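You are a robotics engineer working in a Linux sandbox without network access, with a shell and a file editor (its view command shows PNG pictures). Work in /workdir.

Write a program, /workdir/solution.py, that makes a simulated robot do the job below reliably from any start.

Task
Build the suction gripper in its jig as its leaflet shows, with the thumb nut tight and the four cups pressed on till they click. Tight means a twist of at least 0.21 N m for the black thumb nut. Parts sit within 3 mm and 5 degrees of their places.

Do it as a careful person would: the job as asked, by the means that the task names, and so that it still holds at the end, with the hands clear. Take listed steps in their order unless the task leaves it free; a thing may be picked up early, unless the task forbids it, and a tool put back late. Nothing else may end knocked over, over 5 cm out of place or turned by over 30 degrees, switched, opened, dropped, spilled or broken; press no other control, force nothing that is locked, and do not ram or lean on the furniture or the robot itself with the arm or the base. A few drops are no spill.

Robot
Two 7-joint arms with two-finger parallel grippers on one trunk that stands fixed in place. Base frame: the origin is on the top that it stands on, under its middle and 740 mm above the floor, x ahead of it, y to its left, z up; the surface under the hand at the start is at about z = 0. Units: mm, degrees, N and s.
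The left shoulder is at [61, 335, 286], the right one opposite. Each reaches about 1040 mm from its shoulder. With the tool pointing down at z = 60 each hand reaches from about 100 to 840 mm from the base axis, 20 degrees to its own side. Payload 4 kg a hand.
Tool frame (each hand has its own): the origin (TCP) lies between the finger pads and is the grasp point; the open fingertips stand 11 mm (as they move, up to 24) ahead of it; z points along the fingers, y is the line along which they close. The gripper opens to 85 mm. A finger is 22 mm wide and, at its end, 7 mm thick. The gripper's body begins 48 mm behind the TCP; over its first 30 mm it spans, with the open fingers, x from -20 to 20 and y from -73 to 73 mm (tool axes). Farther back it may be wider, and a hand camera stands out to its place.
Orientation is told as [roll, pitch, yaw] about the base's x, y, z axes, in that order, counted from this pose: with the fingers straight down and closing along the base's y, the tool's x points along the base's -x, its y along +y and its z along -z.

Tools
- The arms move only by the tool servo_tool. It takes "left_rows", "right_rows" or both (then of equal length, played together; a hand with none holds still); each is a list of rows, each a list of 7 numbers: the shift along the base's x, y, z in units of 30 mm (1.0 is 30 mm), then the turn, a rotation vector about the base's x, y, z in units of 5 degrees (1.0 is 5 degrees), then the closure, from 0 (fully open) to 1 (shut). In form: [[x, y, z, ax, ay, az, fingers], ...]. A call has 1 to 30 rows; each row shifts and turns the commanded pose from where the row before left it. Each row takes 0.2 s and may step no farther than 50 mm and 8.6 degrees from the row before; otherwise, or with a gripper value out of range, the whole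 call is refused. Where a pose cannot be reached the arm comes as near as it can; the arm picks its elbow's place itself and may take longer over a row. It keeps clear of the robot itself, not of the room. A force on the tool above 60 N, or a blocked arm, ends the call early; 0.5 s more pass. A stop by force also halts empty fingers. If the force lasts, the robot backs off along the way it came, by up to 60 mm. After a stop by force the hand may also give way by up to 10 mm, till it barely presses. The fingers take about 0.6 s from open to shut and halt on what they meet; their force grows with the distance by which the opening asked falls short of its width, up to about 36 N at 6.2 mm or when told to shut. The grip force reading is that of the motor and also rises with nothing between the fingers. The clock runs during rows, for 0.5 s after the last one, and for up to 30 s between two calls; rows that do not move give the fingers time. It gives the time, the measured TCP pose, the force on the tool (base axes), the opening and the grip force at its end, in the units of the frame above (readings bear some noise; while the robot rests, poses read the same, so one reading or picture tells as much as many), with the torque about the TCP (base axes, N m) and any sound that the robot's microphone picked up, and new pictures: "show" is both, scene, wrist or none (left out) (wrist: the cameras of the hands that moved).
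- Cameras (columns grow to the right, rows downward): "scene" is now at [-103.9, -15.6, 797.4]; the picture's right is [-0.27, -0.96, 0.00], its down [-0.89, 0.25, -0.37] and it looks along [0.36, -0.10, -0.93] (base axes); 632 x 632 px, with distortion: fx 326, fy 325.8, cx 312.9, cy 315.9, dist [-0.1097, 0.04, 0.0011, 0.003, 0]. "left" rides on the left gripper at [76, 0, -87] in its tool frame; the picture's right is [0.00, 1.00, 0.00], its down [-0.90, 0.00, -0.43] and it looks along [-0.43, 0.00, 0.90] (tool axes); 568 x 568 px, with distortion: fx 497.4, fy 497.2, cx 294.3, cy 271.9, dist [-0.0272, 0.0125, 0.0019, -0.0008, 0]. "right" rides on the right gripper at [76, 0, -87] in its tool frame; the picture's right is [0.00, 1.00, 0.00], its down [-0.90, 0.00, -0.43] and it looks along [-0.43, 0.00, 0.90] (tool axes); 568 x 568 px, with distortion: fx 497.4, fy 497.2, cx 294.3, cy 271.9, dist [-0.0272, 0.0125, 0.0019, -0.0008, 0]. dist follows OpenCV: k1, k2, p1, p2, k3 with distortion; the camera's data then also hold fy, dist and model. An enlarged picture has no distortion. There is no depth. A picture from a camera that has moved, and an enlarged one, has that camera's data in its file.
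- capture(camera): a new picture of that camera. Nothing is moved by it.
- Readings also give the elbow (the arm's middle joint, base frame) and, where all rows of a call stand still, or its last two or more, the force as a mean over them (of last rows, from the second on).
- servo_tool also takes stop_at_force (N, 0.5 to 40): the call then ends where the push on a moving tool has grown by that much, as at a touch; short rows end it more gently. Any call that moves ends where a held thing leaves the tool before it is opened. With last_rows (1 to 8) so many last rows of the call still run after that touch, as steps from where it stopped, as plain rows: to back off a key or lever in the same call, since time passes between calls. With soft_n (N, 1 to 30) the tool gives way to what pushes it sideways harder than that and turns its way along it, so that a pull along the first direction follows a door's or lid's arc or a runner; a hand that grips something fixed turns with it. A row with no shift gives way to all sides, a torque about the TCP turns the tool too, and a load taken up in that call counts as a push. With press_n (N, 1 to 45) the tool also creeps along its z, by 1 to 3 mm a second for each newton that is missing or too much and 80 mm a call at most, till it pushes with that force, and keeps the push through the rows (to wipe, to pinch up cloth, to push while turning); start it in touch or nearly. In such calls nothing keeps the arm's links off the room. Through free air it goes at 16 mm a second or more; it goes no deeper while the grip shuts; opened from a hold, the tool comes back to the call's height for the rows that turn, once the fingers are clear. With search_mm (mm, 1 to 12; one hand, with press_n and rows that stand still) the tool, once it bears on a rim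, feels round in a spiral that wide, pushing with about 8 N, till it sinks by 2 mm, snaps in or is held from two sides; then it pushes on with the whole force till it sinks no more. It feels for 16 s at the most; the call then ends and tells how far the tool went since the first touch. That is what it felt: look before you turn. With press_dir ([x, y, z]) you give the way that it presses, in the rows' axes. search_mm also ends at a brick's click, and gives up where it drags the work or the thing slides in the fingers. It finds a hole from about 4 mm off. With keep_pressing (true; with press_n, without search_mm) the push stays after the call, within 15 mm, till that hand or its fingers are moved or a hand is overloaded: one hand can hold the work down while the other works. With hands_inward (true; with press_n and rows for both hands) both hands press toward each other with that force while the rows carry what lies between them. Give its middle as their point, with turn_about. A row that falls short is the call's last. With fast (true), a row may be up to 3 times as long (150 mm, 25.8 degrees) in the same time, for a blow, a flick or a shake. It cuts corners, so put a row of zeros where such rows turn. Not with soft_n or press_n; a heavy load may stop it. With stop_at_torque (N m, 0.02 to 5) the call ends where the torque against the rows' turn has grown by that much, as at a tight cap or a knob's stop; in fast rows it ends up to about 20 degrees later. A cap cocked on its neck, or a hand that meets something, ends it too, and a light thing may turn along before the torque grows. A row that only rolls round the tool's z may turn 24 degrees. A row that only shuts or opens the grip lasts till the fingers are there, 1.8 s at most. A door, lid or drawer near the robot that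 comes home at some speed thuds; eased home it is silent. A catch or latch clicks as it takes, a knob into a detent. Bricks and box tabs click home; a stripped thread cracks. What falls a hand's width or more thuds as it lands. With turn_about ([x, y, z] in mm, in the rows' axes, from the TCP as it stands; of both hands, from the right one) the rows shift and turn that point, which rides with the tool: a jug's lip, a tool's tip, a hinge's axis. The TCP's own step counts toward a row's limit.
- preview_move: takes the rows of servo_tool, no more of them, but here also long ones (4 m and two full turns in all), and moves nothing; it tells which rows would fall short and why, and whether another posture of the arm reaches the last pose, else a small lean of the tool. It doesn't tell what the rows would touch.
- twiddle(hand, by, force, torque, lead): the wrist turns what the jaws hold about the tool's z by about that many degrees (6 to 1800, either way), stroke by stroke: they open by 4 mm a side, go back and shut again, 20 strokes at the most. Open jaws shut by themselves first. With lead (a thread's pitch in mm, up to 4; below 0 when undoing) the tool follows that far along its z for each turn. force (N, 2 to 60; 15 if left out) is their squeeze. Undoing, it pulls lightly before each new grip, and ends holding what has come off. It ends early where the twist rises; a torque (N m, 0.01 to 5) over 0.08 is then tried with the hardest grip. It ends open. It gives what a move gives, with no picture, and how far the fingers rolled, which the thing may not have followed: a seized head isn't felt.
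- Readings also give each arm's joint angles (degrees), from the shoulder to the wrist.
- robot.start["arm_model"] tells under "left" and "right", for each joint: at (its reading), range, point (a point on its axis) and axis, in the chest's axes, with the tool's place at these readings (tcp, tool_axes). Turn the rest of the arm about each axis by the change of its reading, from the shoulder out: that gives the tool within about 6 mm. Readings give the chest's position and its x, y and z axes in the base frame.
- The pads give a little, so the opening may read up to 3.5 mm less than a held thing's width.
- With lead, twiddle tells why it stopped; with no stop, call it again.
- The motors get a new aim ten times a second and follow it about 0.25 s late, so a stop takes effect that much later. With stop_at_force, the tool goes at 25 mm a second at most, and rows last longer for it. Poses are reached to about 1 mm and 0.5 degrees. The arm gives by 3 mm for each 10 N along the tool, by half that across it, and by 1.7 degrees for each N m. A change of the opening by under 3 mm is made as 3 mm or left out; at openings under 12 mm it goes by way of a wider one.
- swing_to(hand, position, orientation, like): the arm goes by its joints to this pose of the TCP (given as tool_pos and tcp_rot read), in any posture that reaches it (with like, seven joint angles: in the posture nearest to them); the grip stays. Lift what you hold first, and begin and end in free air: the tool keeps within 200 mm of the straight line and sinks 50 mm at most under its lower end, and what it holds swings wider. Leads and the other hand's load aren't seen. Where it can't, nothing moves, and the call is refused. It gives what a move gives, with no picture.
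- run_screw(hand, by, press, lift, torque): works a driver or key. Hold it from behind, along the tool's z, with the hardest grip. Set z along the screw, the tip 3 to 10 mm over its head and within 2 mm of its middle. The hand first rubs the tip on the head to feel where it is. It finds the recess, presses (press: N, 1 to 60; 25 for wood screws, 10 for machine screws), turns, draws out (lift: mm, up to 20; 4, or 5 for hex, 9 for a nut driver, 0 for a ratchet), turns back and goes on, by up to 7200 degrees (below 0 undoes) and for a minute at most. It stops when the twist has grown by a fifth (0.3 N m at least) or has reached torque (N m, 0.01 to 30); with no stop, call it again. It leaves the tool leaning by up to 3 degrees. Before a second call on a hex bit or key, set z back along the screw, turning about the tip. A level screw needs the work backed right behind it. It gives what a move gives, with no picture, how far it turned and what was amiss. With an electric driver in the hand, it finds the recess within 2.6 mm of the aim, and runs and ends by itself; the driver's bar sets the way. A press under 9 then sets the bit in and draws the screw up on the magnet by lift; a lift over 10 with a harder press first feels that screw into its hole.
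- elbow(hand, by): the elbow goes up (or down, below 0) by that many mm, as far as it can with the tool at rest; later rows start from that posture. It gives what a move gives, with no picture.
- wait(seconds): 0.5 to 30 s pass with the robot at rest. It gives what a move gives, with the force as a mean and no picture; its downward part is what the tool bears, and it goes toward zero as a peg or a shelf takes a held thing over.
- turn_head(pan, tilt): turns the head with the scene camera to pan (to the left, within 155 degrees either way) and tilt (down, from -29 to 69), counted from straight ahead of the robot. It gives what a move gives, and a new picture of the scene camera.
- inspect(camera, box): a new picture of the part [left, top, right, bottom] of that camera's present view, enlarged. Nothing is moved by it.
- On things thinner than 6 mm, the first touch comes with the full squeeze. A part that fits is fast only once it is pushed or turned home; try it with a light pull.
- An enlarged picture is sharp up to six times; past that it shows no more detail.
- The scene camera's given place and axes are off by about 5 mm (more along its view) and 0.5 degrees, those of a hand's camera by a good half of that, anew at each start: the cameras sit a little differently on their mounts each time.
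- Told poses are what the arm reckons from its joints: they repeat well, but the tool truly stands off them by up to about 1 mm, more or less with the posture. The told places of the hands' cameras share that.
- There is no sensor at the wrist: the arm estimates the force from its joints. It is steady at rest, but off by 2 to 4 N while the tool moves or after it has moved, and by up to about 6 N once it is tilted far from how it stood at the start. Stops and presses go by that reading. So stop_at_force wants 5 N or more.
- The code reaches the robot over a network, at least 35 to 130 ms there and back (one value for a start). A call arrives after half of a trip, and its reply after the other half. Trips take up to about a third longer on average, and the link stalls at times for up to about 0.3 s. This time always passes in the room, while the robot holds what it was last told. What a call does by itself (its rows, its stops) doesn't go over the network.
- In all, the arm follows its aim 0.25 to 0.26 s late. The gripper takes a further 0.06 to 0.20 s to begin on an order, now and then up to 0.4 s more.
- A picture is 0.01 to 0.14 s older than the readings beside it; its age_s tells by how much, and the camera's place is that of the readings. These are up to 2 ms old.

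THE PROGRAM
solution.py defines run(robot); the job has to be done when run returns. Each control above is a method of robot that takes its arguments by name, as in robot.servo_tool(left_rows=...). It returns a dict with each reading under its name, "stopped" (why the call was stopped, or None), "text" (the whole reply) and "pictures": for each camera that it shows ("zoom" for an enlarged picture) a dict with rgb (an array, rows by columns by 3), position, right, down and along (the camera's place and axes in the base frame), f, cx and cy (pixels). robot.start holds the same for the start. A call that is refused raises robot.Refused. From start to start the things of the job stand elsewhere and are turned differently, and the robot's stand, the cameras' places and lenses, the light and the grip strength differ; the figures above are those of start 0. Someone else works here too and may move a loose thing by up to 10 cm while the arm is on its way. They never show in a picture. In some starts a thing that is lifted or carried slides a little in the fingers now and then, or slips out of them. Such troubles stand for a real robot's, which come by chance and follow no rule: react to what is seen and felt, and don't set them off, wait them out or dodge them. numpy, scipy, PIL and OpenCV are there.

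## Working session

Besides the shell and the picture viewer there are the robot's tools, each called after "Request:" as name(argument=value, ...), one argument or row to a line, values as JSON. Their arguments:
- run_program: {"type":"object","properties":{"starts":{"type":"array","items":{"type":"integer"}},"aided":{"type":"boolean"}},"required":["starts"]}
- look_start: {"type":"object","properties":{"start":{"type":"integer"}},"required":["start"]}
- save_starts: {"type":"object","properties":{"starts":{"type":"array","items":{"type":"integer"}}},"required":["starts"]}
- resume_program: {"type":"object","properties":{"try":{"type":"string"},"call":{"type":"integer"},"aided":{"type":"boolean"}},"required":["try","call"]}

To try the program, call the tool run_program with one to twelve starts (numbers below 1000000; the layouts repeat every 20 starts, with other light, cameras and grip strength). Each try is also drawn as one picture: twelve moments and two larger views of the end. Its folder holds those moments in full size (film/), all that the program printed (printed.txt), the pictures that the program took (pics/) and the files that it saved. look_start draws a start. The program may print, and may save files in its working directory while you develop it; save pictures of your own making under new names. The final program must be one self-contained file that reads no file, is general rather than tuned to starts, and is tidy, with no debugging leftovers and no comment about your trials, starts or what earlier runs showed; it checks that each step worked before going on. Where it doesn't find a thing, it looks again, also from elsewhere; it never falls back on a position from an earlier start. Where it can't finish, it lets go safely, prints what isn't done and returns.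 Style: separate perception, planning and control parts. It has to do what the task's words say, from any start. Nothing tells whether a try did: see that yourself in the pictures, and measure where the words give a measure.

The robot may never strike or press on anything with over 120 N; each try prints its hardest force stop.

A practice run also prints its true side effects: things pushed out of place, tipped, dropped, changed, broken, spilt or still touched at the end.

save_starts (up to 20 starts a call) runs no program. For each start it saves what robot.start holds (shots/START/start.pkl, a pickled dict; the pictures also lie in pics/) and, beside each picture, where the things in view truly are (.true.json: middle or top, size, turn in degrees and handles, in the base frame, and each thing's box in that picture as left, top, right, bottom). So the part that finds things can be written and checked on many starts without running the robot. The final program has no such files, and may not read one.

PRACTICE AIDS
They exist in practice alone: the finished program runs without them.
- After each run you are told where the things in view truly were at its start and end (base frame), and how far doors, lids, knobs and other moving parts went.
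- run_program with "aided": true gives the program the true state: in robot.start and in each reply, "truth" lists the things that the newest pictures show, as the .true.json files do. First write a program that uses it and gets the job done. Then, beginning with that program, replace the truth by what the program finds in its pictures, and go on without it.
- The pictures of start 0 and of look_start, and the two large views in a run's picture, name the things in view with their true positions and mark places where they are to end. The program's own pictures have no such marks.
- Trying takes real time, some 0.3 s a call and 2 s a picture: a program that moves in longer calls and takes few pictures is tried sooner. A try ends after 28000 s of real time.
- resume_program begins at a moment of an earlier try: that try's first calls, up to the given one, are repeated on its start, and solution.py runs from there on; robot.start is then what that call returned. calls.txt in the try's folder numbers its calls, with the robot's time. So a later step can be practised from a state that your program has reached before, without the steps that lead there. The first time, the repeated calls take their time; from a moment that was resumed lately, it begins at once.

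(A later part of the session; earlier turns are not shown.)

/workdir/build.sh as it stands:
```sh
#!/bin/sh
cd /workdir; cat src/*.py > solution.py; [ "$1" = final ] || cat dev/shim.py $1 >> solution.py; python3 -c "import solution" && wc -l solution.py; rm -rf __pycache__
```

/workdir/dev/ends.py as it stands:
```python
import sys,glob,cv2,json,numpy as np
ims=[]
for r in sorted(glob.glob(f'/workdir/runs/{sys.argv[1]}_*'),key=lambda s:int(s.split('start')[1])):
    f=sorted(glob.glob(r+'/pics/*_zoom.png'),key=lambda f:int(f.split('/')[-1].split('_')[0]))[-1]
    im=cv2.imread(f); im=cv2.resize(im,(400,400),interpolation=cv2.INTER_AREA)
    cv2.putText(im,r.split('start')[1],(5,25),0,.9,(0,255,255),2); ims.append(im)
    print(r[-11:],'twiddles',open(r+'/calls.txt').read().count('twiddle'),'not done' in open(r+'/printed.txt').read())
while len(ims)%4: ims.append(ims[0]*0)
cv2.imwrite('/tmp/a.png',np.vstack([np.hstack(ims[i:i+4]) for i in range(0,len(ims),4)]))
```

```bash
cd /workdir; ./build.sh final; awk 'length>110' solution.py | wc -l; diff /tmp/solution_final_b.py solution.py; ./build.sh
```

```text
2225 solution.py
0
305c305
< POST_RADIUS, JOINT_RADIUS = 47.0, 68.0  # of the post that an arm stands on, and round its shoulder and elbow
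---
> POST_RADIUS, JOINT_RADIUS = 47.0, 68.0  # of the post that an arm stands on, and round its bending joints
1159c1159,1160
<         return min(*gaps, body_height(tool))
---
>         wrist_gap = self.tree.query(apply(tool, (0, 0, -Reach.HAND)))[0] - JOINT_RADIUS
>         return min(*gaps, body_height(tool), wrist_gap)
2010a2012,2019
>     def tool_for(self, goal):
>         """The tool's pose with the held part in a pose; a part that slid may leave the hand no room."""
>         load = self.plan.load
>         tool = goal @ inv(load.pose)
>         if self.bench.room().route_clearance([carrying(tool, load), tool], self.arm.width) <= 0:
>             raise Trouble(f"the {load.kind.name} has slid too far in the hand")
>         return tool
> 
2018c2027
<         return goal @ inv(self.plan.load.pose)
---
>         return self.tool_for(goal)
2049c2058
<             tool = self.measure_load().pose @ in_jig @ inv(self.plan.load.pose)
---
>             tool = self.tool_for(self.measure_load().pose @ in_jig)
2061,2062d2069
<         if self.bench.room().hand_clearance(tool, arm.width) <= 0:
<             raise Trouble(f"the {step.kind.name} has slid too far in the hand")
2338 solution.py
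```

Request:
run_program(
  starts=[72,73,74,75,76,77,78,79,80,81,82,83],
)

```text
start 72: the program ran to its end; ended at 768 s after 313 calls; force stops 0; side effects: none; picture: runs/049_start72/film.png
truly, at the start (base frame, mm): gripper hub middle [141.0, -87.0, 31.0], turned -144.0 degrees; brass cup holder middle [165.0, -186.0, 23.0], turned 156.0 degrees; brass cup holder middle [404.0, -414.0, 23.0], turned -156.0 degrees; brass cup holder middle [365.0, 80.0, 23.0], turned -155.0 degrees; brass cup holder middle [209.0, -158.0, 23.0], turned -146.0 degrees; long blue arm middle [404.0, 17.0, 7.0], turned 3.0 degrees; short black arm middle [107.0, 72.0, 7.0], turned 70.0 degrees; clamp disc middle [458.0, -212.0, 5.0], turned 5.0 degrees; black thumb nut middle [293.0, -270.0, 7.0], turned -66.0 degrees; red suction cup middle [473.0, 150.0, 15.0], turned -45.0 degrees; red suction cup middle [219.0, -63.0, 15.0], turned -127.0 degrees; red suction cup middle [339.0, -394.0, 15.0], turned 136.0 degrees; red suction cup middle [529.0, -270.0, 15.0], turned -69.0 degrees; black top cover middle [405.0, -470.0, 9.0], turned 180.0 degrees; green light insert middle [305.0, -490.0, 16.0], turned 180.0 degrees; gripper leaflet middle [622.0, 2.0, 133.0], turned -90.0 degrees
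truly, at the end (base frame, mm): gripper hub middle [320.0, -100.0, 41.0], turned -90.0 degrees; brass cup holder middle [320.0, -34.0, 33.0], turned -173.0 degrees; brass cup holder middle [370.0, -100.0, 33.0], turned -101.0 degrees; brass cup holder middle [270.0, -100.0, 33.0], turned -132.0 degrees; brass cup holder middle [320.0, -166.0, 33.0], turned -129.0 degrees; long blue arm middle [320.0, -100.0, 39.0], turned -90.0 degrees; short black arm middle [320.0, -100.0, 39.0], turned 0.0 degrees; clamp disc middle [321.0, -100.0, 50.0], turned 19.0 degrees; black thumb nut middle [320.0, -100.0, 62.0], turned -83.0 degrees; red suction cup middle [320.0, -166.0, 62.0], turned -90.0 degrees; red suction cup middle [320.0, -34.0, 62.0], turned -112.0 degrees; red suction cup middle [270.0, -100.0, 62.0], turned -164.0 degrees; red suction cup middle [370.0, -100.0, 62.0], turned 6.0 degrees; orange lens middle [395.0, -570.0, 26.0], turned 180.0 degrees; black terminal base middle [285.0, -580.0, 21.0], turned 180.0 degrees; green light insert middle [305.0, -490.0, 16.0], turned 180.0 degrees

start 73: the program ran to its end; ended at 790 s after 335 calls; force stops 0; side effects: none; picture: runs/049_start73/film.png
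truly, at the start (base frame, mm): gripper hub middle [273.0, 173.0, 31.0], turned 62.0 degrees; brass cup holder middle [365.0, -231.0, 23.0], turned -153.0 degrees; brass cup holder middle [195.0, -260.0, 23.0], turned 14.0 degrees; brass cup holder middle [484.0, -172.0, 23.0], turned 89.0 degrees; brass cup holder middle [308.0, -268.0, 23.0], turned -82.0 degrees; long blue arm middle [404.0, 255.0, 7.0], turned 120.0 degrees; short black arm middle [393.0, 124.0, 7.0], turned 161.0 degrees; clamp disc middle [266.0, 286.0, 5.0], turned 33.0 degrees; black thumb nut middle [170.0, -37.0, 7.0], turned -75.0 degrees; red suction cup middle [396.0, -132.0, 15.0], turned -150.0 degrees; red suction cup middle [166.0, 42.0, 15.0], turned 107.0 degrees; red suction cup middle [330.0, -150.0, 15.0], turned -157.0 degrees; red suction cup middle [147.0, -124.0, 15.0], turned 43.0 degrees; black top cover middle [405.0, -370.0, 9.0], turned -180.0 degrees; gripper leaflet middle [634.0, 0.0, 133.0], turned -90.0 degrees; orange lens middle [395.0, -470.0, 26.0], turned -180.0 degrees
truly, at the end (base frame, mm): gripper hub middle [320.0, 0.0, 41.0], turned 90.0 degrees; brass cup holder middle [370.0, 0.0, 33.0], turned -123.0 degrees; brass cup holder middle [320.0, 66.0, 33.0], turned 43.0 degrees; brass cup holder middle [270.0, 0.0, 33.0], turned 119.0 degrees; brass cup holder middle [320.0, -66.0, 33.0], turned -68.0 degrees; long blue arm middle [320.0, 0.0, 39.0], turned 91.0 degrees; short black arm middle [320.0, 0.0, 39.0], turned -180.0 degrees; clamp disc middle [321.0, 1.0, 50.0], turned 18.0 degrees; black thumb nut middle [320.0, 0.0, 62.0], turned -120.0 degrees; red suction cup middle [370.0, 0.0, 62.0], turned -164.0 degrees; red suction cup middle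 [320.0, 66.0, 62.0], turned 90.0 degrees; red suction cup middle [270.0, 0.0, 62.0], turned -157.0 degrees; red suction cup middle [320.0, -66.0, 62.0], turned 8.0 degrees; orange lens middle [395.0, -470.0, 26.0], turned -180.0 degrees; black terminal base middle [285.0, -480.0, 21.0], turned -180.0 degrees; red light insert middle [445.0, -560.0, 16.0], turned -180.0 degrees

start 74: the program ran to its end; ended at 998 s after 416 calls; force stops 0; side effects: none; picture: runs/049_start74/film.png
truly, at the start (base frame, mm): gripper hub middle [407.0, 38.0, 31.0], turned -4.0 degrees; brass cup holder middle [401.0, -267.0, 23.0], turned -178.0 degrees; brass cup holder middle [152.0, -163.0, 23.0], turned 88.0 degrees; brass cup holder middle [57.0, -78.0, 23.0], turned 64.0 degrees; brass cup holder middle [408.0, -89.0, 23.0], turned 127.0 degrees; long blue arm middle [329.0, 173.0, 7.0], turned 25.0 degrees; short black arm middle [246.0, -277.0, 7.0], turned -71.0 degrees; clamp disc middle [206.0, 189.0, 5.0], turned -100.0 degrees; black thumb nut middle [436.0, -178.0, 7.0], turned 126.0 degrees; red suction cup middle [450.0, -348.0, 15.0], turned -122.0 degrees; red suction cup middle [185.0, -408.0, 15.0], turned 129.0 degrees; red suction cup middle [203.0, -468.0, 15.0], turned -159.0 degrees; red suction cup middle [258.0, -385.0, 15.0], turned 94.0 degrees; gripper leaflet middle [584.0, -100.0, 133.0], turned -90.0 degrees; orange lens middle [345.0, -570.0, 26.0], turned 180.0 degrees; black top cover middle [355.0, -470.0, 9.0], turned 180.0 degrees
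truly, at the end (base frame, mm): gripper hub middle [270.0, -100.0, 41.0], turned 90.0 degrees; brass cup holder middle [320.0, -100.0, 33.0], turned -163.0 degrees; brass cup holder middle [270.0, -34.0, 33.0], turned 94.0 degrees; brass cup holder middle [220.0, -100.0, 33.0], turned 143.0 degrees; long blue arm middle [270.0, -100.0, 39.0], turned 90.0 degrees; short black arm middle [270.0, -100.0, 39.0], turned 0.0 degrees; clamp disc middle [270.0, -100.0, 50.0], turned -129.0 degrees; black thumb nut middle [270.0, -100.0, 62.0], turned 127.0 degrees; red suction cup middle [270.0, -34.0, 62.0], turned -63.0 degrees; red suction cup middle [220.0, -100.0, 62.0], turned 99.0 degrees; red suction cup middle [320.0, -100.0, 62.0], turned -74.0 degrees; red suction cup middle [270.0, -166.0, 62.0], turned 154.0 degrees; orange lens middle [345.0, -570.0, 26.0], turned 180.0 degrees; black terminal base middle [235.0, -580.0, 21.0], turned 180.0 degrees; red light insert middle [395.0, -660.0, 16.0], turned 180.0 degrees; green light insert middle [255.0, -490.0, 16.0], turned 180.0 degrees

start 75: the program ran to its end; ended at 932 s after 370 calls; force stops 0; side effects: none; picture: runs/049_start75/film.png
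truly, at the start (base frame, mm): gripper hub middle [216.0, 169.0, 31.0], turned -21.0 degrees; brass cup holder middle [160.0, -98.0, 23.0], turned 29.0 degrees; brass cup holder middle [199.0, 37.0, 23.0], turned 45.0 degrees; brass cup holder middle [354.0, -183.0, 23.0], turned 41.0 degrees; brass cup holder middle [446.0, -123.0, 23.0], turned -1.0 degrees; long blue arm middle [439.0, 228.0, 7.0], turned -4.0 degrees; short black arm middle [360.0, 58.0, 7.0], turned 3.0 degrees; clamp disc middle [195.0, 260.0, 5.0], turned 133.0 degrees; black thumb nut middle [97.0, -238.0, 7.0], turned -32.0 degrees; red suction cup middle [237.0, -164.0, 15.0], turned 75.0 degrees; red suction cup middle [331.0, 150.0, 15.0], turned 54.0 degrees; red suction cup middle [241.0, -402.0, 15.0], turned -118.0 degrees; red suction cup middle [446.0, -191.0, 15.0], turned -99.0 degrees; black top cover middle [405.0, -420.0, 9.0], turned 180.0 degrees; gripper leaflet middle [599.0, -115.0, 133.0], turned -84.0 degrees; green light insert middle [305.0, -440.0, 16.0], turned 180.0 degrees
truly, at the end (base frame, mm): gripper hub middle [320.0, -50.0, 41.0], turned -90.0 degrees; brass cup holder middle [320.0, -116.0, 33.0], turned 45.0 degrees; brass cup holder middle [270.0, -50.0, 33.0], turned 63.0 degrees; brass cup holder middle [370.0, -50.0, 33.0], turned 16.0 degrees; long blue arm middle [320.0, -50.0, 39.0], turned -90.0 degrees; short black arm middle [320.0, -50.0, 39.0], turned 180.0 degrees; clamp disc middle [320.0, -50.0, 50.0], turned 103.0 degrees; black thumb nut middle [320.0, -50.0, 62.0], turned -60.0 degrees; red suction cup middle [320.0, 16.0, 62.0], turned 90.0 degrees; red suction cup middle [270.0, -50.0, 62.0], turned 53.0 degrees; red suction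 cup middle [320.0, -116.0, 62.0], turned -104.0 degrees; red suction cup middle [370.0, -50.0, 62.0], turned -85.0 degrees; orange lens middle [395.0, -520.0, 26.0], turned 180.0 degrees; black terminal base middle [285.0, -530.0, 21.0], turned 180.0 degrees; red light insert middle [445.0, -610.0, 16.0], turned 180.0 degrees; green light insert middle [305.0, -440.0, 16.0], turned 180.0 degrees

start 76: the program ran to its end; ended at 834 s after 352 calls; force stops 0; side effects: none; picture: runs/049_start76/film.png
truly, at the start (base frame, mm): gripper hub middle [390.0, 116.0, 31.0], turned -19.0 degrees; brass cup holder middle [462.0, -172.0, 23.0], turned 62.0 degrees; brass cup holder middle [314.0, -222.0, 23.0], turned 17.0 degrees; brass cup holder middle [255.0, -185.0, 23.0], turned -23.0 degrees; brass cup holder middle [421.0, 6.0, 23.0], turned -169.0 degrees; long blue arm middle [125.0, -7.0, 7.0], turned -41.0 degrees; short black arm middle [117.0, 178.0, 7.0], turned 133.0 degrees; clamp disc middle [310.0, 146.0, 5.0], turned 156.0 degrees; black thumb nut middle [315.0, -289.0, 7.0], turned -96.0 degrees; red suction cup middle [438.0, -75.0, 15.0], turned -84.0 degrees; red suction cup middle [359.0, -358.0, 15.0], turned 41.0 degrees; red suction cup middle [405.0, -212.0, 15.0], turned 9.0 degrees; red suction cup middle [146.0, -288.0, 15.0], turned -38.0 degrees; gripper leaflet middle [628.0, -85.0, 133.0], turned -91.0 degrees; black top cover middle [405.0, -420.0, 9.0], turned 180.0 degrees; green light insert middle [305.0, -440.0, 16.0], turned 180.0 degrees
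truly, at the end (base frame, mm): gripper hub middle [320.0, -50.0, 41.0], turned 90.0 degrees; brass cup holder middle [370.0, -50.0, 33.0], turned 78.0 degrees; brass cup holder middle [320.0, 16.0, 33.0], turned -10.0 degrees; brass cup holder middle [270.0, -51.0, 33.0], turned 176.0 degrees; long blue arm middle [320.0, -51.0, 39.0], turned -90.0 degrees; short black arm middle [320.0, -50.0, 39.0], turned -179.0 degrees; clamp disc middle [320.0, -50.0, 50.0], turned 141.0 degrees; black thumb nut middle [320.0, -50.0, 62.0], turned -113.0 degrees; red suction cup middle [320.0, -117.0, 62.0], turned -100.0 degrees; red suction cup middle [370.0, -50.0, 62.0], turned 87.0 degrees; red suction cup middle [270.0, -51.0, 62.0], turned 39.0 degrees; red suction cup middle [320.0, 16.0, 62.0], turned -9.0 degrees; orange lens middle [395.0, -520.0, 26.0], turned 180.0 degrees; black terminal base middle [285.0, -530.0, 21.0], turned 180.0 degrees; red light insert middle [445.0, -610.0, 16.0], turned 180.0 degrees; green light insert middle [305.0, -440.0, 16.0], turned 180.0 degrees

start 77: the program ran to its end; ended at 961 s after 392 calls; force stops 0; side effects: none; picture: runs/049_start77/film.png
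truly, at the start (base frame, mm): gripper hub middle [318.0, 217.0, 31.0], turned 73.0 degrees; brass cup holder middle [125.0, -262.0, 23.0], turned 14.0 degrees; brass cup holder middle [243.0, -203.0, 23.0], turned -6.0 degrees; brass cup holder middle [335.0, -255.0, 23.0], turned 149.0 degrees; brass cup holder middle [415.0, -147.0, 23.0], turned -44.0 degrees; long blue arm middle [66.0, 144.0, 7.0], turned 62.0 degrees; short black arm middle [180.0, 40.0, 7.0], turned 109.0 degrees; clamp disc middle [161.0, 140.0, 5.0], turned -3.0 degrees; black thumb nut middle [190.0, -66.0, 7.0], turned 75.0 degrees; red suction cup middle [458.0, 177.0, 15.0], turned 20.0 degrees; red suction cup middle [451.0, -89.0, 15.0], turned -136.0 degrees; red suction cup middle [164.0, -125.0, 15.0], turned 162.0 degrees; red suction cup middle [192.0, -296.0, 15.0], turned 3.0 degrees; black top cover middle [405.0, -420.0, 9.0], turned 180.0 degrees; gripper leaflet middle [627.0, -72.0, 133.0], turned -89.0 degrees; green light insert middle [305.0, -440.0, 16.0], turned 180.0 degrees
truly, at the end (base frame, mm): gripper hub middle [320.0, -50.0, 41.0], turned 90.0 degrees; brass cup holder middle [320.0, 16.0, 33.0], turned 74.0 degrees; brass cup holder middle [320.0, -117.0, 33.0], turned 14.0 degrees; brass cup holder middle [270.0, -50.0, 33.0], turned 177.0 degrees; brass cup holder middle [370.0, -50.0, 33.0], turned -29.0 degrees; long blue arm middle [320.0, -50.0, 39.0], turned 89.0 degrees; short black arm middle [320.0, -50.0, 39.0], turned 0.0 degrees; clamp disc middle [320.0, -50.0, 50.0], turned -33.0 degrees; black thumb nut middle [320.0, -50.0, 62.0], turned 26.0 degrees; red suction cup middle [370.0, -50.0, 62.0], turned -11.0 degrees; red suction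 cup middle [270.0, -50.0, 62.0], turned -122.0 degrees; red suction cup middle [320.0, 16.0, 62.0], turned -168.0 degrees; red suction cup middle [320.0, -117.0, 62.0], turned 18.0 degrees; orange lens middle [395.0, -520.0, 26.0], turned 180.0 degrees; black terminal base middle [285.0, -530.0, 21.0], turned 180.0 degrees; red light insert middle [445.0, -610.0, 16.0], turned 180.0 degrees

start 78: the program ran to its end; ended at 820 s after 345 calls; force stops 0; side effects: none; picture: runs/049_start78/film.png
truly, at the start (base frame, mm): gripper hub middle [176.0, 337.0, 31.0], turned 156.0 degrees; brass cup holder middle [234.0, -190.0, 23.0], turned -30.0 degrees; brass cup holder middle [199.0, 105.0, 23.0], turned 175.0 degrees; brass cup holder middle [394.0, -204.0, 23.0], turned -152.0 degrees; brass cup holder middle [448.0, -22.0, 23.0], turned 127.0 degrees; long blue arm middle [158.0, 11.0, 7.0], turned 144.0 degrees; short black arm middle [477.0, 292.0, 7.0], turned -88.0 degrees; clamp disc middle [212.0, 182.0, 5.0], turned 99.0 degrees; black thumb nut middle [419.0, -82.0, 7.0], turned 130.0 degrees; red suction cup middle [451.0, -193.0, 15.0], turned -18.0 degrees; red suction cup middle [336.0, 204.0, 15.0], turned -53.0 degrees; red suction cup middle [194.0, -98.0, 15.0], turned -142.0 degrees; red suction cup middle [206.0, -244.0, 15.0], turned -30.0 degrees; black top cover middle [405.0, -320.0, 9.0], turned -180.0 degrees; green light insert middle [305.0, -340.0, 16.0], turned -180.0 degrees; gripper leaflet middle [619.0, 55.0, 133.0], turned -89.0 degrees
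truly, at the end (base frame, mm): gripper hub middle [320.0, 50.0, 41.0], turned -90.0 degrees; brass cup holder middle [320.0, -16.0, 33.0], turned -14.0 degrees; brass cup holder middle [320.0, 116.0, 33.0], turned 160.0 degrees; brass cup holder middle [370.0, 50.0, 33.0], turned -137.0 degrees; brass cup holder middle [270.0, 50.0, 33.0], turned 144.0 degrees; long blue arm middle [320.0, 50.0, 39.0], turned 90.0 degrees; short black arm middle [320.0, 50.0, 39.0], turned -179.0 degrees; clamp disc middle [320.0, 50.0, 50.0], turned 76.0 degrees; black thumb nut middle [320.0, 50.0, 62.0], turned 115.0 degrees; red suction cup middle [370.0, 50.0, 62.0], turned -2.0 degrees; red suction cup middle [320.0, -16.0, 62.0], turned -83.0 degrees; red suction cup middle [320.0, 116.0, 62.0], turned -111.0 degrees; red suction cup middle [270.0, 50.0, 62.0], turned 15.0 degrees; red light insert middle [445.0, -510.0, 16.0], turned -180.0 degrees; orange lens middle [395.0, -420.0, 26.0], turned -180.0 degrees; black terminal base middle [285.0, -430.0, 21.0], turned -180.0 degrees

start 79: the program ran to its end; ended at 781 s after 341 calls; force stops 0; side effects: none; picture: runs/049_start79/film.png
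truly, at the start (base frame, mm): gripper hub middle [305.0, 309.0, 31.0], turned 130.0 degrees; brass cup holder middle [291.0, 10.0, 23.0], turned -25.0 degrees; brass cup holder middle [199.0, -28.0, 23.0], turned 170.0 degrees; brass cup holder middle [201.0, -155.0, 23.0], turned 143.0 degrees; brass cup holder middle [185.0, 81.0, 23.0], turned 59.0 degrees; long blue arm middle [340.0, 414.0, 7.0], turned -3.0 degrees; short black arm middle [457.0, 370.0, 7.0], turned 99.0 degrees; black thumb nut middle [462.0, 108.0, 7.0], turned -146.0 degrees; red suction cup middle [473.0, 203.0, 15.0], turned 168.0 degrees; red suction cup middle [390.0, 1.0, 15.0], turned -161.0 degrees; red suction cup middle [242.0, -85.0, 15.0], turned 132.0 degrees; red suction cup middle [422.0, -134.0, 15.0], turned 109.0 degrees; gripper leaflet middle [634.0, 150.0, 133.0], turned -90.0 degrees; black top cover middle [405.0, -220.0, 9.0], turned -180.0 degrees; green light insert middle [305.0, -240.0, 16.0], turned -180.0 degrees; orange lens middle [395.0, -320.0, 26.0], turned -180.0 degrees
truly, at the end (base frame, mm): gripper hub middle [320.0, 150.0, 41.0], turned 90.0 degrees; brass cup holder middle [320.0, 84.0, 33.0], turned 171.0 degrees; brass cup holder middle [370.0, 150.0, 33.0], turned -172.0 degrees; long blue arm middle [320.0, 150.0, 39.0], turned -90.0 degrees; short black arm middle [320.0, 150.0, 39.0], turned -180.0 degrees; clamp disc middle [320.0, 150.0, 50.0], turned 129.0 degrees; black thumb nut middle [320.0, 150.0, 62.0], turned -178.0 degrees; red suction cup middle [270.0, 150.0, 62.0], turned 137.0 degrees; red suction cup middle [320.0, 84.0, 62.0], turned -161.0 degrees; red suction cup middle [320.0, 216.0, 62.0], turned 176.0 degrees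; red suction cup middle [370.0, 150.0, 62.0], turned 123.0 degrees; red light insert middle [445.0, -410.0, 16.0], turned -180.0 degrees; stack light leaflet middle [634.0, -470.0, 133.0], turned -90.0 degrees; black terminal base middle [285.0, -330.0, 21.0], turned -180.0 degrees; orange lens middle [395.0, -320.0, 26.0], turned -180.0 degrees

start 80: the program ran to its end; ended at 770 s after 306 calls; force stops 0; side effects: none; picture: runs/049_start80/film.png
truly, at the start (base frame, mm): gripper hub middle [468.0, -164.0, 31.0], turned -107.0 degrees; brass cup holder middle [256.0, 26.0, 23.0], turned -175.0 degrees; brass cup holder middle [354.0, -268.0, 23.0], turned -106.0 degrees; brass cup holder middle [489.0, -51.0, 23.0], turned -120.0 degrees; brass cup holder middle [288.0, -235.0, 23.0], turned 142.0 degrees; long blue arm middle [395.0, 146.0, 7.0], turned -51.0 degrees; short black arm middle [452.0, 29.0, 7.0], turned 169.0 degrees; clamp disc middle [248.0, 118.0, 5.0], turned -147.0 degrees; black thumb nut middle [236.0, -346.0, 7.0], turned 35.0 degrees; red suction cup middle [209.0, -77.0, 15.0], turned -112.0 degrees; red suction cup middle [436.0, -251.0, 15.0], turned 61.0 degrees; red suction cup middle [372.0, -410.0, 15.0], turned 11.0 degrees; red suction cup middle [184.0, -181.0, 15.0], turned 141.0 degrees; black top cover middle [405.0, -470.0, 9.0], turned -180.0 degrees; orange lens middle [395.0, -570.0, 26.0], turned -180.0 degrees; green light insert middle [305.0, -490.0, 16.0], turned -180.0 degrees
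truly, at the end (base frame, mm): gripper hub middle [320.0, -100.0, 41.0], turned -90.0 degrees; brass cup holder middle [320.0, -34.0, 33.0], turned 169.0 degrees; brass cup holder middle [370.0, -100.0, 33.0], turned -88.0 degrees; brass cup holder middle [320.0, -166.0, 33.0], turned 144.0 degrees; long blue arm middle [320.0, -100.0, 39.0], turned -90.0 degrees; short black arm middle [320.0, -100.0, 39.0], turned -180.0 degrees; clamp disc middle [320.0, -100.0, 50.0], turned -176.0 degrees; black thumb nut middle [320.0, -100.0, 62.0], turned 21.0 degrees; red suction cup middle [320.0, -166.0, 62.0], turned -112.0 degrees; red suction cup middle [270.0, -100.0, 62.0], turned 90.0 degrees; red suction cup middle [370.0, -100.0, 62.0], turned 58.0 degrees; red suction cup middle [320.0, -34.0, 62.0], turned 156.0 degrees; orange lens middle [395.0, -570.0, 26.0], turned -180.0 degrees; black terminal base middle [285.0, -580.0, 21.0], turned -180.0 degrees; green light insert middle [305.0, -490.0, 16.0], turned -180.0 degrees; red light insert middle [445.0, -660.0, 16.0], turned -180.0 degrees

start 81: the program ran to its end; ended at 814 s after 350 calls; force stops 0; side effects: none; picture: runs/049_start81/film.png
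truly, at the start (base frame, mm): gripper hub middle [172.0, -62.0, 31.0], turned -74.0 degrees; brass cup holder middle [297.0, -347.0, 23.0], turned 97.0 degrees; brass cup holder middle [455.0, -175.0, 23.0], turned 65.0 degrees; brass cup holder middle [201.0, -249.0, 23.0], turned -74.0 degrees; brass cup holder middle [436.0, -66.0, 23.0], turned 15.0 degrees; long blue arm middle [342.0, 216.0, 7.0], turned 137.0 degrees; short black arm middle [219.0, 91.0, 7.0], turned 158.0 degrees; clamp disc middle [478.0, 77.0, 5.0], turned -48.0 degrees; black thumb nut middle [109.0, -82.0, 7.0], turned 80.0 degrees; red suction cup middle [365.0, 117.0, 15.0], turned -162.0 degrees; red suction cup middle [279.0, -228.0, 15.0], turned -141.0 degrees; red suction cup middle [378.0, -315.0, 15.0], turned -161.0 degrees; red suction cup middle [366.0, -184.0, 15.0], turned 59.0 degrees; black top cover middle [405.0, -420.0, 9.0], turned -180.0 degrees; green light insert middle [305.0, -440.0, 16.0], turned -180.0 degrees; orange lens middle [395.0, -520.0, 26.0], turned -180.0 degrees
truly, at the end (base frame, mm): gripper hub middle [320.0, -50.0, 41.0], turned -90.0 degrees; brass cup holder middle [370.0, -50.0, 33.0], turned 97.0 degrees; brass cup holder middle [270.0, -50.0, 33.0], turned 89.0 degrees; brass cup holder middle [320.0, 16.0, 33.0], turned -43.0 degrees; brass cup holder middle [320.0, -116.0, 33.0], turned 1.0 degrees; long blue arm middle [320.0, -50.0, 39.0], turned 90.0 degrees; short black arm middle [320.0, -50.0, 39.0], turned -180.0 degrees; clamp disc middle [321.0, -51.0, 50.0], turned -47.0 degrees; black thumb nut middle [320.0, -50.0, 62.0], turned 76.0 degrees; red suction cup middle [320.0, -116.0, 62.0], turned 167.0 degrees; red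 suction cup middle [320.0, 16.0, 62.0], turned -125.0 degrees; red suction cup middle [370.0, -50.0, 62.0], turned -116.0 degrees; red suction cup middle [270.0, -50.0, 62.0], turned 72.0 degrees; orange lens middle [395.0, -520.0, 26.0], turned -180.0 degrees; black terminal base middle [285.0, -530.0, 21.0], turned -180.0 degrees; red light insert middle [445.0, -610.0, 16.0], turned -180.0 degrees

start 82: the program ran to its end; ended at 937 s after 398 calls; force stops 0; side effects: none; picture: runs/049_start82/film.png
truly, at the start (base frame, mm): gripper hub middle [129.0, 142.0, 31.0], turned -147.0 degrees; brass cup holder middle [424.0, -10.0, 23.0], turned -91.0 degrees; brass cup holder middle [192.0, -298.0, 23.0], turned 119.0 degrees; brass cup holder middle [330.0, -187.0, 23.0], turned -159.0 degrees; brass cup holder middle [314.0, -344.0, 23.0], turned -66.0 degrees; long blue arm middle [127.0, -111.0, 7.0], turned -172.0 degrees; short black arm middle [359.0, 180.0, 7.0], turned 114.0 degrees; clamp disc middle [253.0, 162.0, 5.0], turned -165.0 degrees; black thumb nut middle [371.0, -280.0, 7.0], turned -171.0 degrees; red suction cup middle [436.0, -141.0, 15.0], turned 86.0 degrees; red suction cup middle [364.0, 85.0, 15.0], turned 9.0 degrees; red suction cup middle [102.0, -238.0, 15.0], turned 13.0 degrees; red suction cup middle [266.0, -220.0, 15.0], turned 108.0 degrees; black top cover middle [405.0, -420.0, 9.0], turned 180.0 degrees; green light insert middle [305.0, -440.0, 16.0], turned 180.0 degrees; orange lens middle [395.0, -520.0, 26.0], turned 180.0 degrees
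truly, at the end (base frame, mm): gripper hub middle [320.0, -50.0, 41.0], turned -90.0 degrees; brass cup holder middle [270.0, -50.0, 33.0], turned -159.0 degrees; brass cup holder middle [320.0, 16.0, 33.0], turned 90.0 degrees; brass cup holder middle [320.0, -116.0, 33.0], turned -158.0 degrees; brass cup holder middle [370.0, -50.0, 33.0], turned -42.0 degrees; long blue arm middle [320.0, -50.0, 39.0], turned 90.0 degrees; short black arm middle [320.0, -50.0, 39.0], turned -180.0 degrees; clamp disc middle [321.0, -50.0, 50.0], turned 180.0 degrees; black thumb nut middle [320.0, -50.0, 62.0], turned -179.0 degrees; red suction cup middle [370.0, -50.0, 62.0], turned 86.0 degrees; red suction cup middle [270.0, -50.0, 62.0], turned -52.0 degrees; red suction cup middle [320.0, 16.0, 62.0], turned 30.0 degrees; red suction cup middle [320.0, -116.0, 62.0], turned 123.0 degrees; orange lens middle [395.0, -520.0, 26.0], turned 180.0 degrees; black terminal base middle [285.0, -530.0, 21.0], turned 180.0 degrees; red light insert middle [445.0, -610.0, 16.0], turned 180.0 degrees

start 83: the program ran to its end; ended at 791 s after 315 calls; force stops 0; side effects: none; picture: runs/049_start83/film.png
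truly, at the start (base frame, mm): gripper hub middle [239.0, 101.0, 31.0], turned -98.0 degrees; brass cup holder middle [140.0, -70.0, 23.0], turned 18.0 degrees; brass cup holder middle [189.0, -131.0, 23.0], turned 138.0 degrees; brass cup holder middle [458.0, -98.0, 23.0], turned -5.0 degrees; brass cup holder middle [290.0, -165.0, 23.0], turned -112.0 degrees; long blue arm middle [283.0, 309.0, 7.0], turned 20.0 degrees; short black arm middle [342.0, 162.0, 7.0], turned -155.0 degrees; clamp disc middle [207.0, 215.0, 5.0], turned -138.0 degrees; black thumb nut middle [280.0, -248.0, 7.0], turned 104.0 degrees; red suction cup middle [441.0, -50.0, 15.0], turned 174.0 degrees; red suction cup middle [118.0, -238.0, 15.0], turned 157.0 degrees; red suction cup middle [388.0, 69.0, 15.0], turned 33.0 degrees; red suction cup middle [425.0, -347.0, 15.0], turned 68.0 degrees; black top cover middle [405.0, -420.0, 9.0], turned 180.0 degrees; gripper leaflet middle [634.0, -50.0, 133.0], turned -90.0 degrees; green light insert middle [305.0, -440.0, 16.0], turned 180.0 degrees
truly, at the end (base frame, mm): gripper hub middle [320.0, -50.0, 41.0], turned -90.0 degrees; brass cup holder middle [320.0, 16.0, 33.0], turned 48.0 degrees; brass cup holder middle [320.0, -117.0, 33.0], turned 160.0 degrees; brass cup holder middle [370.0, -50.0, 33.0], turned 10.0 degrees; brass cup holder middle [270.0, -50.0, 33.0], turned -52.0 degrees; long blue arm middle [320.0, -50.0, 39.0], turned 90.0 degrees; short black arm middle [320.0, -50.0, 39.0], turned 180.0 degrees; clamp disc middle [320.0, -50.0, 50.0], turned -167.0 degrees; black thumb nut middle [320.0, -50.0, 62.0], turned 85.0 degrees; red suction cup middle [270.0, -50.0, 62.0], turned 174.0 degrees;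 red suction cup middle [320.0, 16.0, 62.0], turned -172.0 degrees; red suction cup middle [320.0, -116.0, 62.0], turned 17.0 degrees; red suction cup middle [370.0, -50.0, 62.0], turned 98.0 degrees; orange lens middle [395.0, -520.0, 26.0], turned 180.0 degrees; black terminal base middle [285.0, -530.0, 21.0], turned 180.0 degrees; red light insert middle [445.0, -610.0, 16.0], turned 180.0 degrees
```

```bash
cd /workdir; echo "arm contacts: $(grep -l 'leant\|hardest press' runs/049_*/log.txt | wc -l)"; for d in runs/049_*; do echo "${d##*_} tw$(grep -c twiddle $d/log.txt) snaps$(grep -c 'heard: snap' $d/log.txt): $(grep '^## [a-z]' $d/log.txt | grep -v '^## cpu' | cut -c4-80 | tr '\n' ';')"; done; python3 dev/ends.py 049 | tail -3 | cut -c1-200
```

```text
arm contacts: 0
start72 tw4 snaps4: 
start73 tw4 snaps4: suction cup: the suction cup isn't where it was;
start74 tw7 snaps4: 
start75 tw4 snaps4: short black arm: a part in the jig isn't seated;
start76 tw4 snaps4: short black arm: the part has slipped out of the right hand;
start77 tw4 snaps4: cup holder: the cup holder has slid too far in the hand;thumb nut: the thumb nut isn't where it was;
start78 tw4 snaps4: short black arm: the part has slipped out of the left hand;
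start79 tw4 snaps4: 
start80 tw4 snaps4: 
start81 tw4 snaps4: cup holder: the part has slipped out of the left hand;
start82 tw4 snaps4: cup holder: the cup holder isn't in the hand as it should be;the cup holder isn't in the hand as it should be; lowering it where it is;cup holder: the part has slipped out of the right hand;
start83 tw4 snaps4: 
049_start81 twiddles 4 False
049_start82 twiddles 4 False
049_start83 twiddles 4 False
```

View /tmp/a.png

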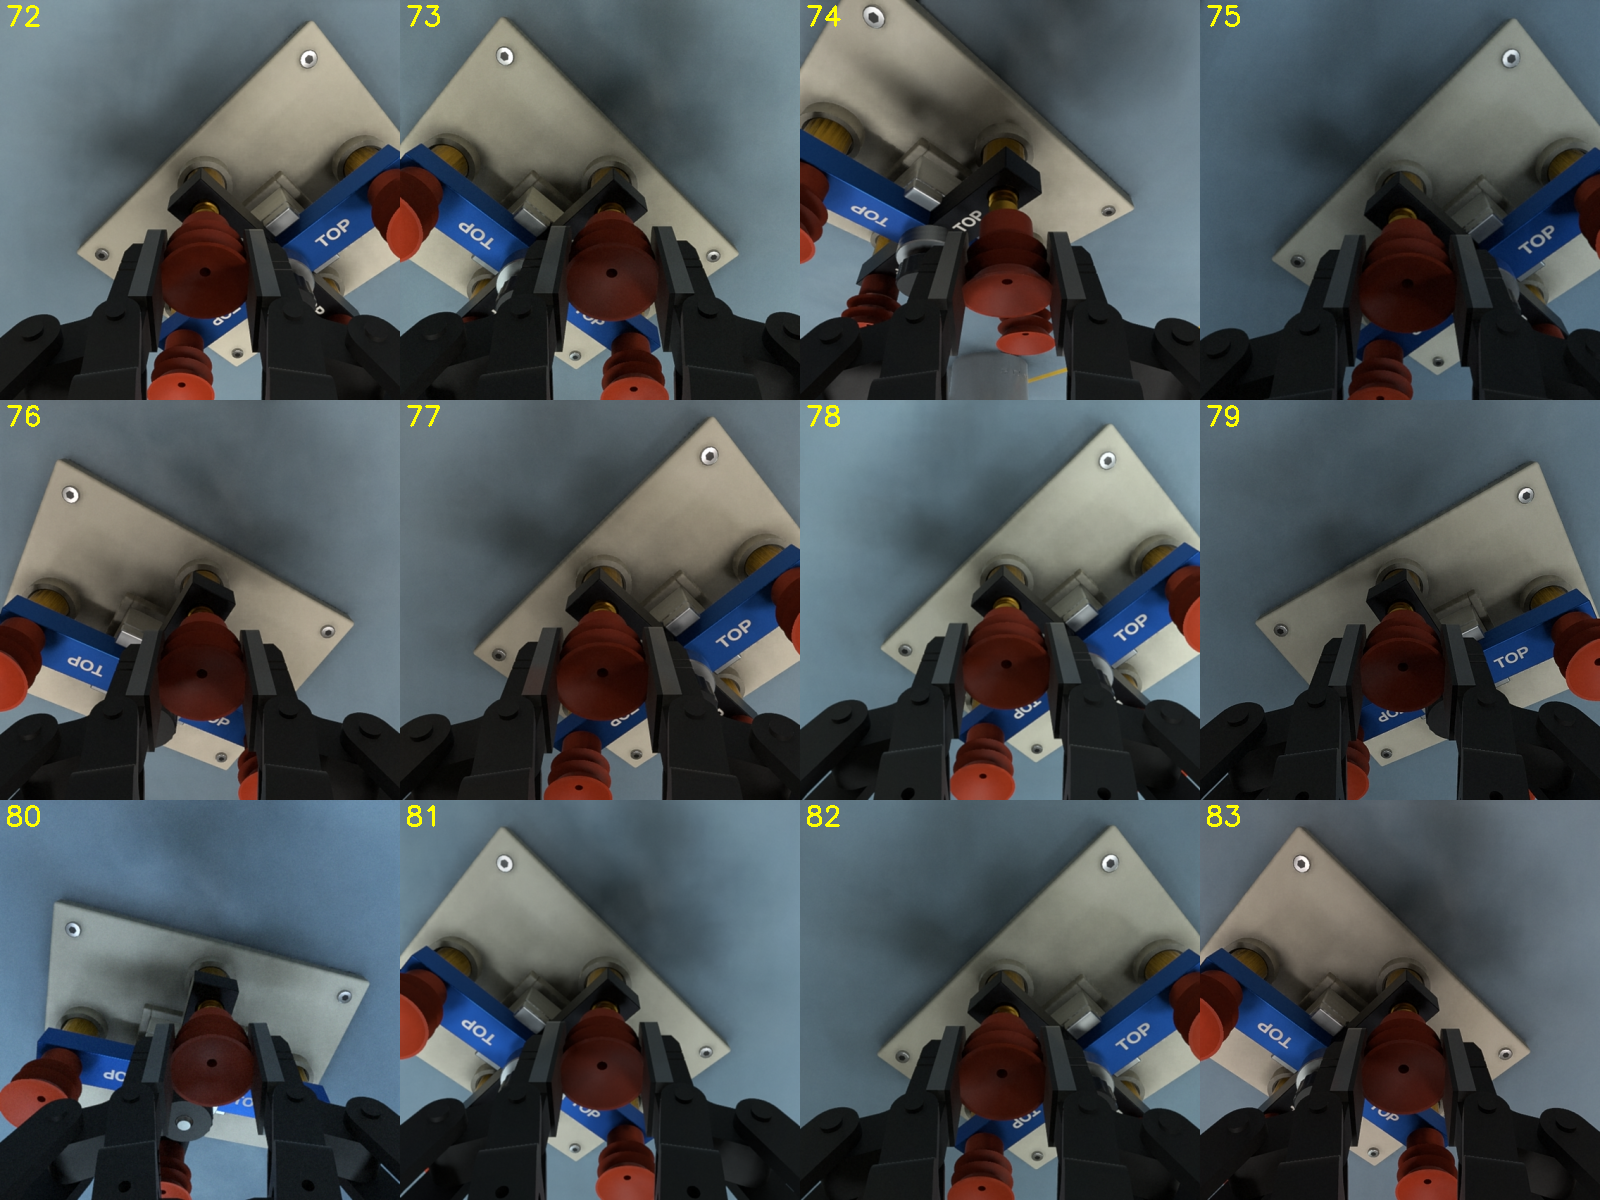

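```bash
cd /workdir; grep '^##' runs/049_start77/log.txt | grep -B4 -A5 'slid too far' | cut -c1-125; echo; grep '^##' runs/049_start75/log.txt | grep -B9 -A3 "isn't seated" | cut -c1-125; echo; grep '^##' runs/049_start82/log.txt | grep -B3 -A3 "isn't in the hand" | cut -c1-125
```

```text
## AGAIN cup holder s0.85 moved[3.6, 4.6, 0.0]
## AGAIN cup holder s0.85 moved[-0.2, -0.3, 0.0]
## HELD cup holder s0.80 moved[-0.1, -0.5, 0.1] [-0.0, -0.0, 0.0] tilt 0.0
## HELD cup holder s0.73 moved[-0.2, -0.1, 0.1] [0.0, 0.0, -0.0] tilt 0.2
## cup holder: the cup holder has slid too far in the hand
## HELD cup holder s0.74 moved[0.3, 0.2, 0.1] [-0.0, 0.0, 0.0] tilt 0.1
## PLACE hub 1 s0.79 d[0.1, -1.0, -1.3] tilt 0.6 
## SURVEY [(' cup', 161, -126, 0.89), (' cup', 189, -301, 0.86), (' cup', 455, -90, 0.83), (' cup', 462, 183, 0.8), ('lder', 
## TAKE cup holder [370.0, -200.0, 23.0] tilt 0 right open 18.0 touch 8 pitch 0 seat
## AGAIN cup holder s0.71 moved[0.9, 0.9, 0.0]

## HELD short black arm s0.89 moved[0.1, 0.3, 0.1] [0.0, 0.0, -0.2] tilt 0.1
## HELD short black arm s0.89 moved[-0.3, -0.4, 0.1] [-0.0, 0.0, 0.0] tilt 0.1
## HELD short black arm s0.88 moved[-0.4, -0.0, 0.1] [-0.0, 0.0, 0.0] tilt 0.1
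## LINED jig [-0.3, 0.0, 0.0] s0.07
## GAP 12.5
## SEARCH GAP [-13.9, -2.4, -7.4]
## PLACE long blue arm 1 s0.77 d[2.2, -0.3, 1.1] tilt 0.4 
## DOUBT short black arm 1 s0.18 d[-0.1, 0.3, -0.0] tilt 0.0 
## DOUBT short black arm 3 s0.20 d[0.5, -0.1, -0.7] tilt 0.6 
## short black arm: a part in the jig isn't seated
## PLACE cup holder 1 s0.44 d[-1.1, -0.7, -0.3] tilt 0.6 
## PLACE cup holder 1 s0.39 d[0.3, -0.6, -0.1] tilt 0.4 
## PLACE long blue arm 1 s0.53 d[0.9, 0.5, -0.1] tilt 0.1 

## AGAIN cup holder s0.80 moved[-0.5, -0.1, 0.0]
## AGAIN cup holder s0.84 moved[-0.3, -0.2, 0.0]
## HELD cup holder s0.20 moved[0.1, 0.3, 0.0] [0.0, 0.0, 0.0] tilt 0.0
## cup holder: the cup holder isn't in the hand as it should be
## HELD cup holder s0.16 moved[-0.2, 0.1, -0.0] [0.0, 0.0, 0.0] tilt 0.2
## the cup holder isn't in the hand as it should be; lowering it where it is
## PLACE hub 1 s0.76 d[-0.6, 0.7, -1.6] tilt 0.9 
## PLACE cup holder 1 s0.78 d[-0.0, 0.6, -0.1] tilt 0.3 
## PLACE cup holder 1 s0.76 d[-0.4, 0.0, -0.5] tilt 0.5 
```

```bash
cd /workdir; grep -B9 -A2 'slid too far' runs/049_start77/log.txt | cut -c1-170; echo; grep -B12 -A8 "SEARCH GAP \[-13.9" runs/049_start75/log.txt | cut -c1-260; echo; grep -B4 -A22 "^## cup holder: the cup holder isn't in the hand" runs/049_start82/log.txt | grep -v swing_t | cut -c1-170
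```

```text
 65 t138 servo_t n8 d[20.3, 5.5, 87.9] l  p[149.5, -255.4, 121.5] r[0.1, -20.0, -165.0] F[-0.7, 0.2, 2.2] w20.1 g31 j[1, 71, -23, 64, -75] e565
 66 t138 inspect left
## HELD cup holder s0.80 moved[-0.1, -0.5, 0.1] [-0.0, -0.0, 0.0] tilt 0.0
 67 t139 servo_t n1 d[0.0, 0.0, 0.0] l  p[149.4, -255.4, 121.5] r[0.1, -20.0, -165.0] F[-0.5, 0.0, 2.3] w20.1 g31 j[1, 71, -23, 64, -75] e565
 68 t140 swing_t l {'like': [0, 82, -20, 64, -61]} p[209.0, -165.4, 148.1] r[1.1, -18.5, -172.0] F[-2.0, 0.0, 0.5] w20.1 g30 j[0, 82, -20, 64, -61] e609
 69 t142 swing_t l {'like': [0, 91, -17, 64, -46]} p[267.9, -74.7, 147.1] r[0.9, -18.4, -177.2] F[-0.8, -0.3, 0.6] w20.1 g30 j[0, 91, -17, 65, -46] e627
 70 t144 swing_t l {'like': [0, 95, -14, 64, -32]} p[325.0, 16.3, 122.1] r[-0.1, -20.1, -179.7] F[0.0, 0.7, 0.5] w20.1 g31 j[0, 95, -14, 64, -32] e623
 71 t144 inspect left
## HELD cup holder s0.73 moved[-0.2, -0.1, 0.1] [0.0, 0.0, -0.0] tilt 0.2
## cup holder: the cup holder has slid too far in the hand
 72 t145 servo_t n3 d[0.0, 0.0, 0.0] l  p[325.1, 16.1, 122.3] r[-0.1, -20.0, -179.7] F[-0.4, 0.9, 0.2] w20.1 g31 j[0, 95, -14, 64, -32] e623
 73 t146 servo_t n3 d[0.0, 0.0, 0.2] l  p[325.1, 16.1, 122.3] r[-0.1, -20.0, -179.7] F[-0.5, 0.7, 0.4] w20.1 g31 j[0, 95, -14, 64, -32] e623

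## HELD short black arm s0.89 moved[0.1, 0.3, 0.1] [0.0, 0.0, -0.2] tilt 0.1
175 t336 servo_t n26 d[-157.3, -112.2, -0.0] l  p[259.3, -52.4, 135.7] r[-0.3, -0.2, 179.2] F[-0.3, 0.3, -0.3] w22.0 g22 j[5, 104, -4, 48, -58] e656
176 t336 inspect left
## HELD short black arm s0.89 moved[-0.3, -0.4, 0.1] [-0.0, 0.0, 0.0] tilt 0.1
177 t338 servo_t n6 d[0.5, -0.2, -34.0] l  p[259.9, -52.2, 101.7] r[-0.3, -0.2, 179.2] F[0.4, 0.1, -0.9] w22.0 g22 j[5, 106, -4, 43, -58] e644
178 t338 inspect left
## HELD short black arm s0.88 moved[-0.4, -0.0, 0.1] [-0.0, 0.0, 0.0] tilt 0.1
179 t340 servo_t n3 d[0.3, 0.1, -0.0] l  p[260.2, -52.2, 102.2] r[-0.3, 0.0, 179.6] F[0.7, 0.2, -1.1] w22.0 g22 j[5, 106, -4, 43, -58] e644
## LINED jig [-0.3, 0.0, 0.0] s0.07
180 t344 servo_t n24 d[0.0, 0.0, -45.0] l {'stop_at_force': 7.0} p[260.3, -52.2, 71.6] r[-0.3, 0.3, 179.7] F[0.4, 0.0, -0.5] w22.0 g22 j[5, 108, -4, 38, -58] e631 T[-0.09, 0.1, 0.19] STOP=stopped in row 18 (left hand): the force on the tool changed by as much 
## GAP 12.5
181 t361 servo_t n5 d[0.0, 0.0, 0.0] l {'press_n': 15.0, 'press_dir': [0.0, 0.0, -1.0], 'search_mm': 2.5} p[247.1, -53.9, 51.7] r[-2.2, 8.0, -178.4] F[-1.3, -2.2, 7.9] w22.0 g21 j[13, 111, 0, 32, -71] e620 T[0.13, -0.17, 0.18] STOP=None | the left tool went si
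## SEARCH GAP [-13.9, -2.4, -7.4]
182 t363 servo_t n3 d[0.0, 0.0, 0.0] l  p[247.1, -53.9, 51.9] r[-2.2, 8.0, -178.3] F[-1.0, -0.8, 0.3] w31.7 g0 j[13, 111, 0, 32, -71] e621
183 t365 servo_t n7 d[0.0, 0.0, 70.2] l  p[246.7, -51.7, 118.1] r[-2.7, 7.5, -177.9] F[0.4, 0.3, -0.2] w31.7 g0 j[14, 107, 2, 44, -71] e651
184 t365 inspect left
## PLACE long blue arm 1 s0.77 d[2.2, -0.3, 1.1] tilt 0.4 
## DOUBT short black arm 1 s0.18 d[-0.1, 0.3, -0.0] tilt 0.0 
185 t367 servo_t n8 d[72.1, 0.1, 31.9] l  p[318.6, -51.4, 149.1] r[0.1, 0.1, -136.0] F[0.4, -1.0, -0.4] w84.7 g0 j[21, 98, -13, 54, -88] e646
186 t367 inspect left
187 t371 servo_t n16 d[0.1, -0.1, 0.4] l  p[318.4, -51.1, 149.4] r[0.0, 0.2, 124.0] F[-0.7, 0.2, 2.0] w85.1 g0 j[-6, 97, 4, 52, -3] e650

 98 t187 servo_t n3 d[0.0, 0.0, 0.0] l  p[423.6, -10.4, 34.8] r[-0.1, -0.1, 165.1] F[-1.7, -0.6, 2.7] w20.0 g43 j[5, 95, -5, 40, -24] e585
 99 t189 servo_t n8 d[-0.1, -0.0, 87.8] l  p[424.3, -10.4, 122.7] r[-0.1, -0.1, 165.1] F[-0.6, 1.2, -0.2] w12.0 g44 j[5, 91, -4, 52, -25] e624
100 t189 inspect left
## HELD cup holder s0.20 moved[0.1, 0.3, 0.0] [0.0, 0.0, 0.0] tilt 0.0
## cup holder: the cup holder isn't in the hand as it should be
101 t192 servo_t n3 d[0.0, 0.0, 0.0] l  p[424.3, -10.4, 122.5] r[-0.1, -0.1, 165.1] F[-0.5, 1.1, -0.3] w12.0 g44 j[5, 91, -4, 52, -25] e624
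102 t193 servo_t n3 d[0.0, 0.0, -0.0] l  p[424.3, -10.4, 122.6] r[-0.1, -0.1, 165.1] F[-0.6, 1.1, -0.1] w12.0 g44 j[5, 91, -4, 52, -25] e624
103 t195 servo_t n8 d[-234.3, -25.0, 0.0] l  p[189.2, -35.9, 122.9] r[0.0, -0.3, 140.0] F[-0.4, -1.0, -0.5] w12.0 g44 j[-3, 113, 2, 42, -32] e666
104 t195 inspect left
## HELD cup holder s0.16 moved[-0.2, 0.1, -0.0] [0.0, 0.0, 0.0] tilt 0.2
## the cup holder isn't in the hand as it should be; lowering it where it is
105 t200 servo_t n30 d[0.0, 0.0, -118.9] l {'stop_at_force': 7.0} p[189.2, -35.6, 65.2] r[0.0, -0.3, 140.0] F[-2.3, -0.5, 2.6] w12.0 g44 j[-3, 116, 2, 32, -33] e642 T[0.1
106 t202 servo_t n3 d[0.0, 0.0, 0.0] l  p[189.3, -35.7, 65.1] r[0.0, -0.3, 140.0] F[-2.3, -0.6, 2.3] w29.6 g0 j[-3, 116, 2, 32, -33] e642
107 t204 servo_t n6 d[0.0, 0.0, 54.8] l  p[189.3, -35.6, 119.6] r[0.0, -0.3, 140.0] F[-0.2, 0.1, -0.2] w29.6 g0 j[-3, 113, 2, 42, -32] e665
108 t205 servo_t n6 d[131.0, -15.2, 70.0] l  p[321.0, -50.5, 189.6] r[0.2, 0.0, 156.6] F[-1.0, -2.6, 1.8] w29.6 g0 j[2, 94, -1, 59, -31] e661
109 t205 inspect left
## PLACE hub 1 s0.76 d[-0.6, 0.7, -1.6] tilt 0.9 
## PLACE cup holder 1 s0.78 d[-0.0, 0.6, -0.1] tilt 0.3 
## PLACE cup holder 1 s0.76 d[-0.4, 0.0, -0.5] tilt 0.5 
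110 t207 servo_t n3 d[-0.1, -0.1, 0.1] l  p[320.9, -50.5, 189.7] r[0.2, 0.0, 155.6] F[-1.1, -2.5, 1.0] w29.6 g0 j[1, 94, -1, 59, -30] e661
111 t212 servo_t n19 d[9.3, 630.6, 180.8] l  p[328.9, 580.1, 370.2] r[0.0, 0.2, 90.2] F[-1.8, -0.4, 0.3] w29.6 g0 j[44, 88, -6, 86, 140] e702
113 t215 turn_he 
114 t215 inspect scene
115 t215 inspect scene
116 t224 servo_t n19 d[-9.2, -630.7, -180.5] l  p[321.4, -50.8, 190.0] r[-0.2, 0.0, -0.6] F[-0.9, 0.4, 1.4] w29.6 g0 j[-43, 93, 25, 63, 103] e637
117 t225 servo_t n1 d[0.0, 0.0, 0.0] l  p[321.5, -50.6, 190.1] r[-0.3, -0.1, -0.6] F[-0.9, 0.5, 1.4] w85.3 g0 j[-43, 93, 25, 63, 103] e638
```

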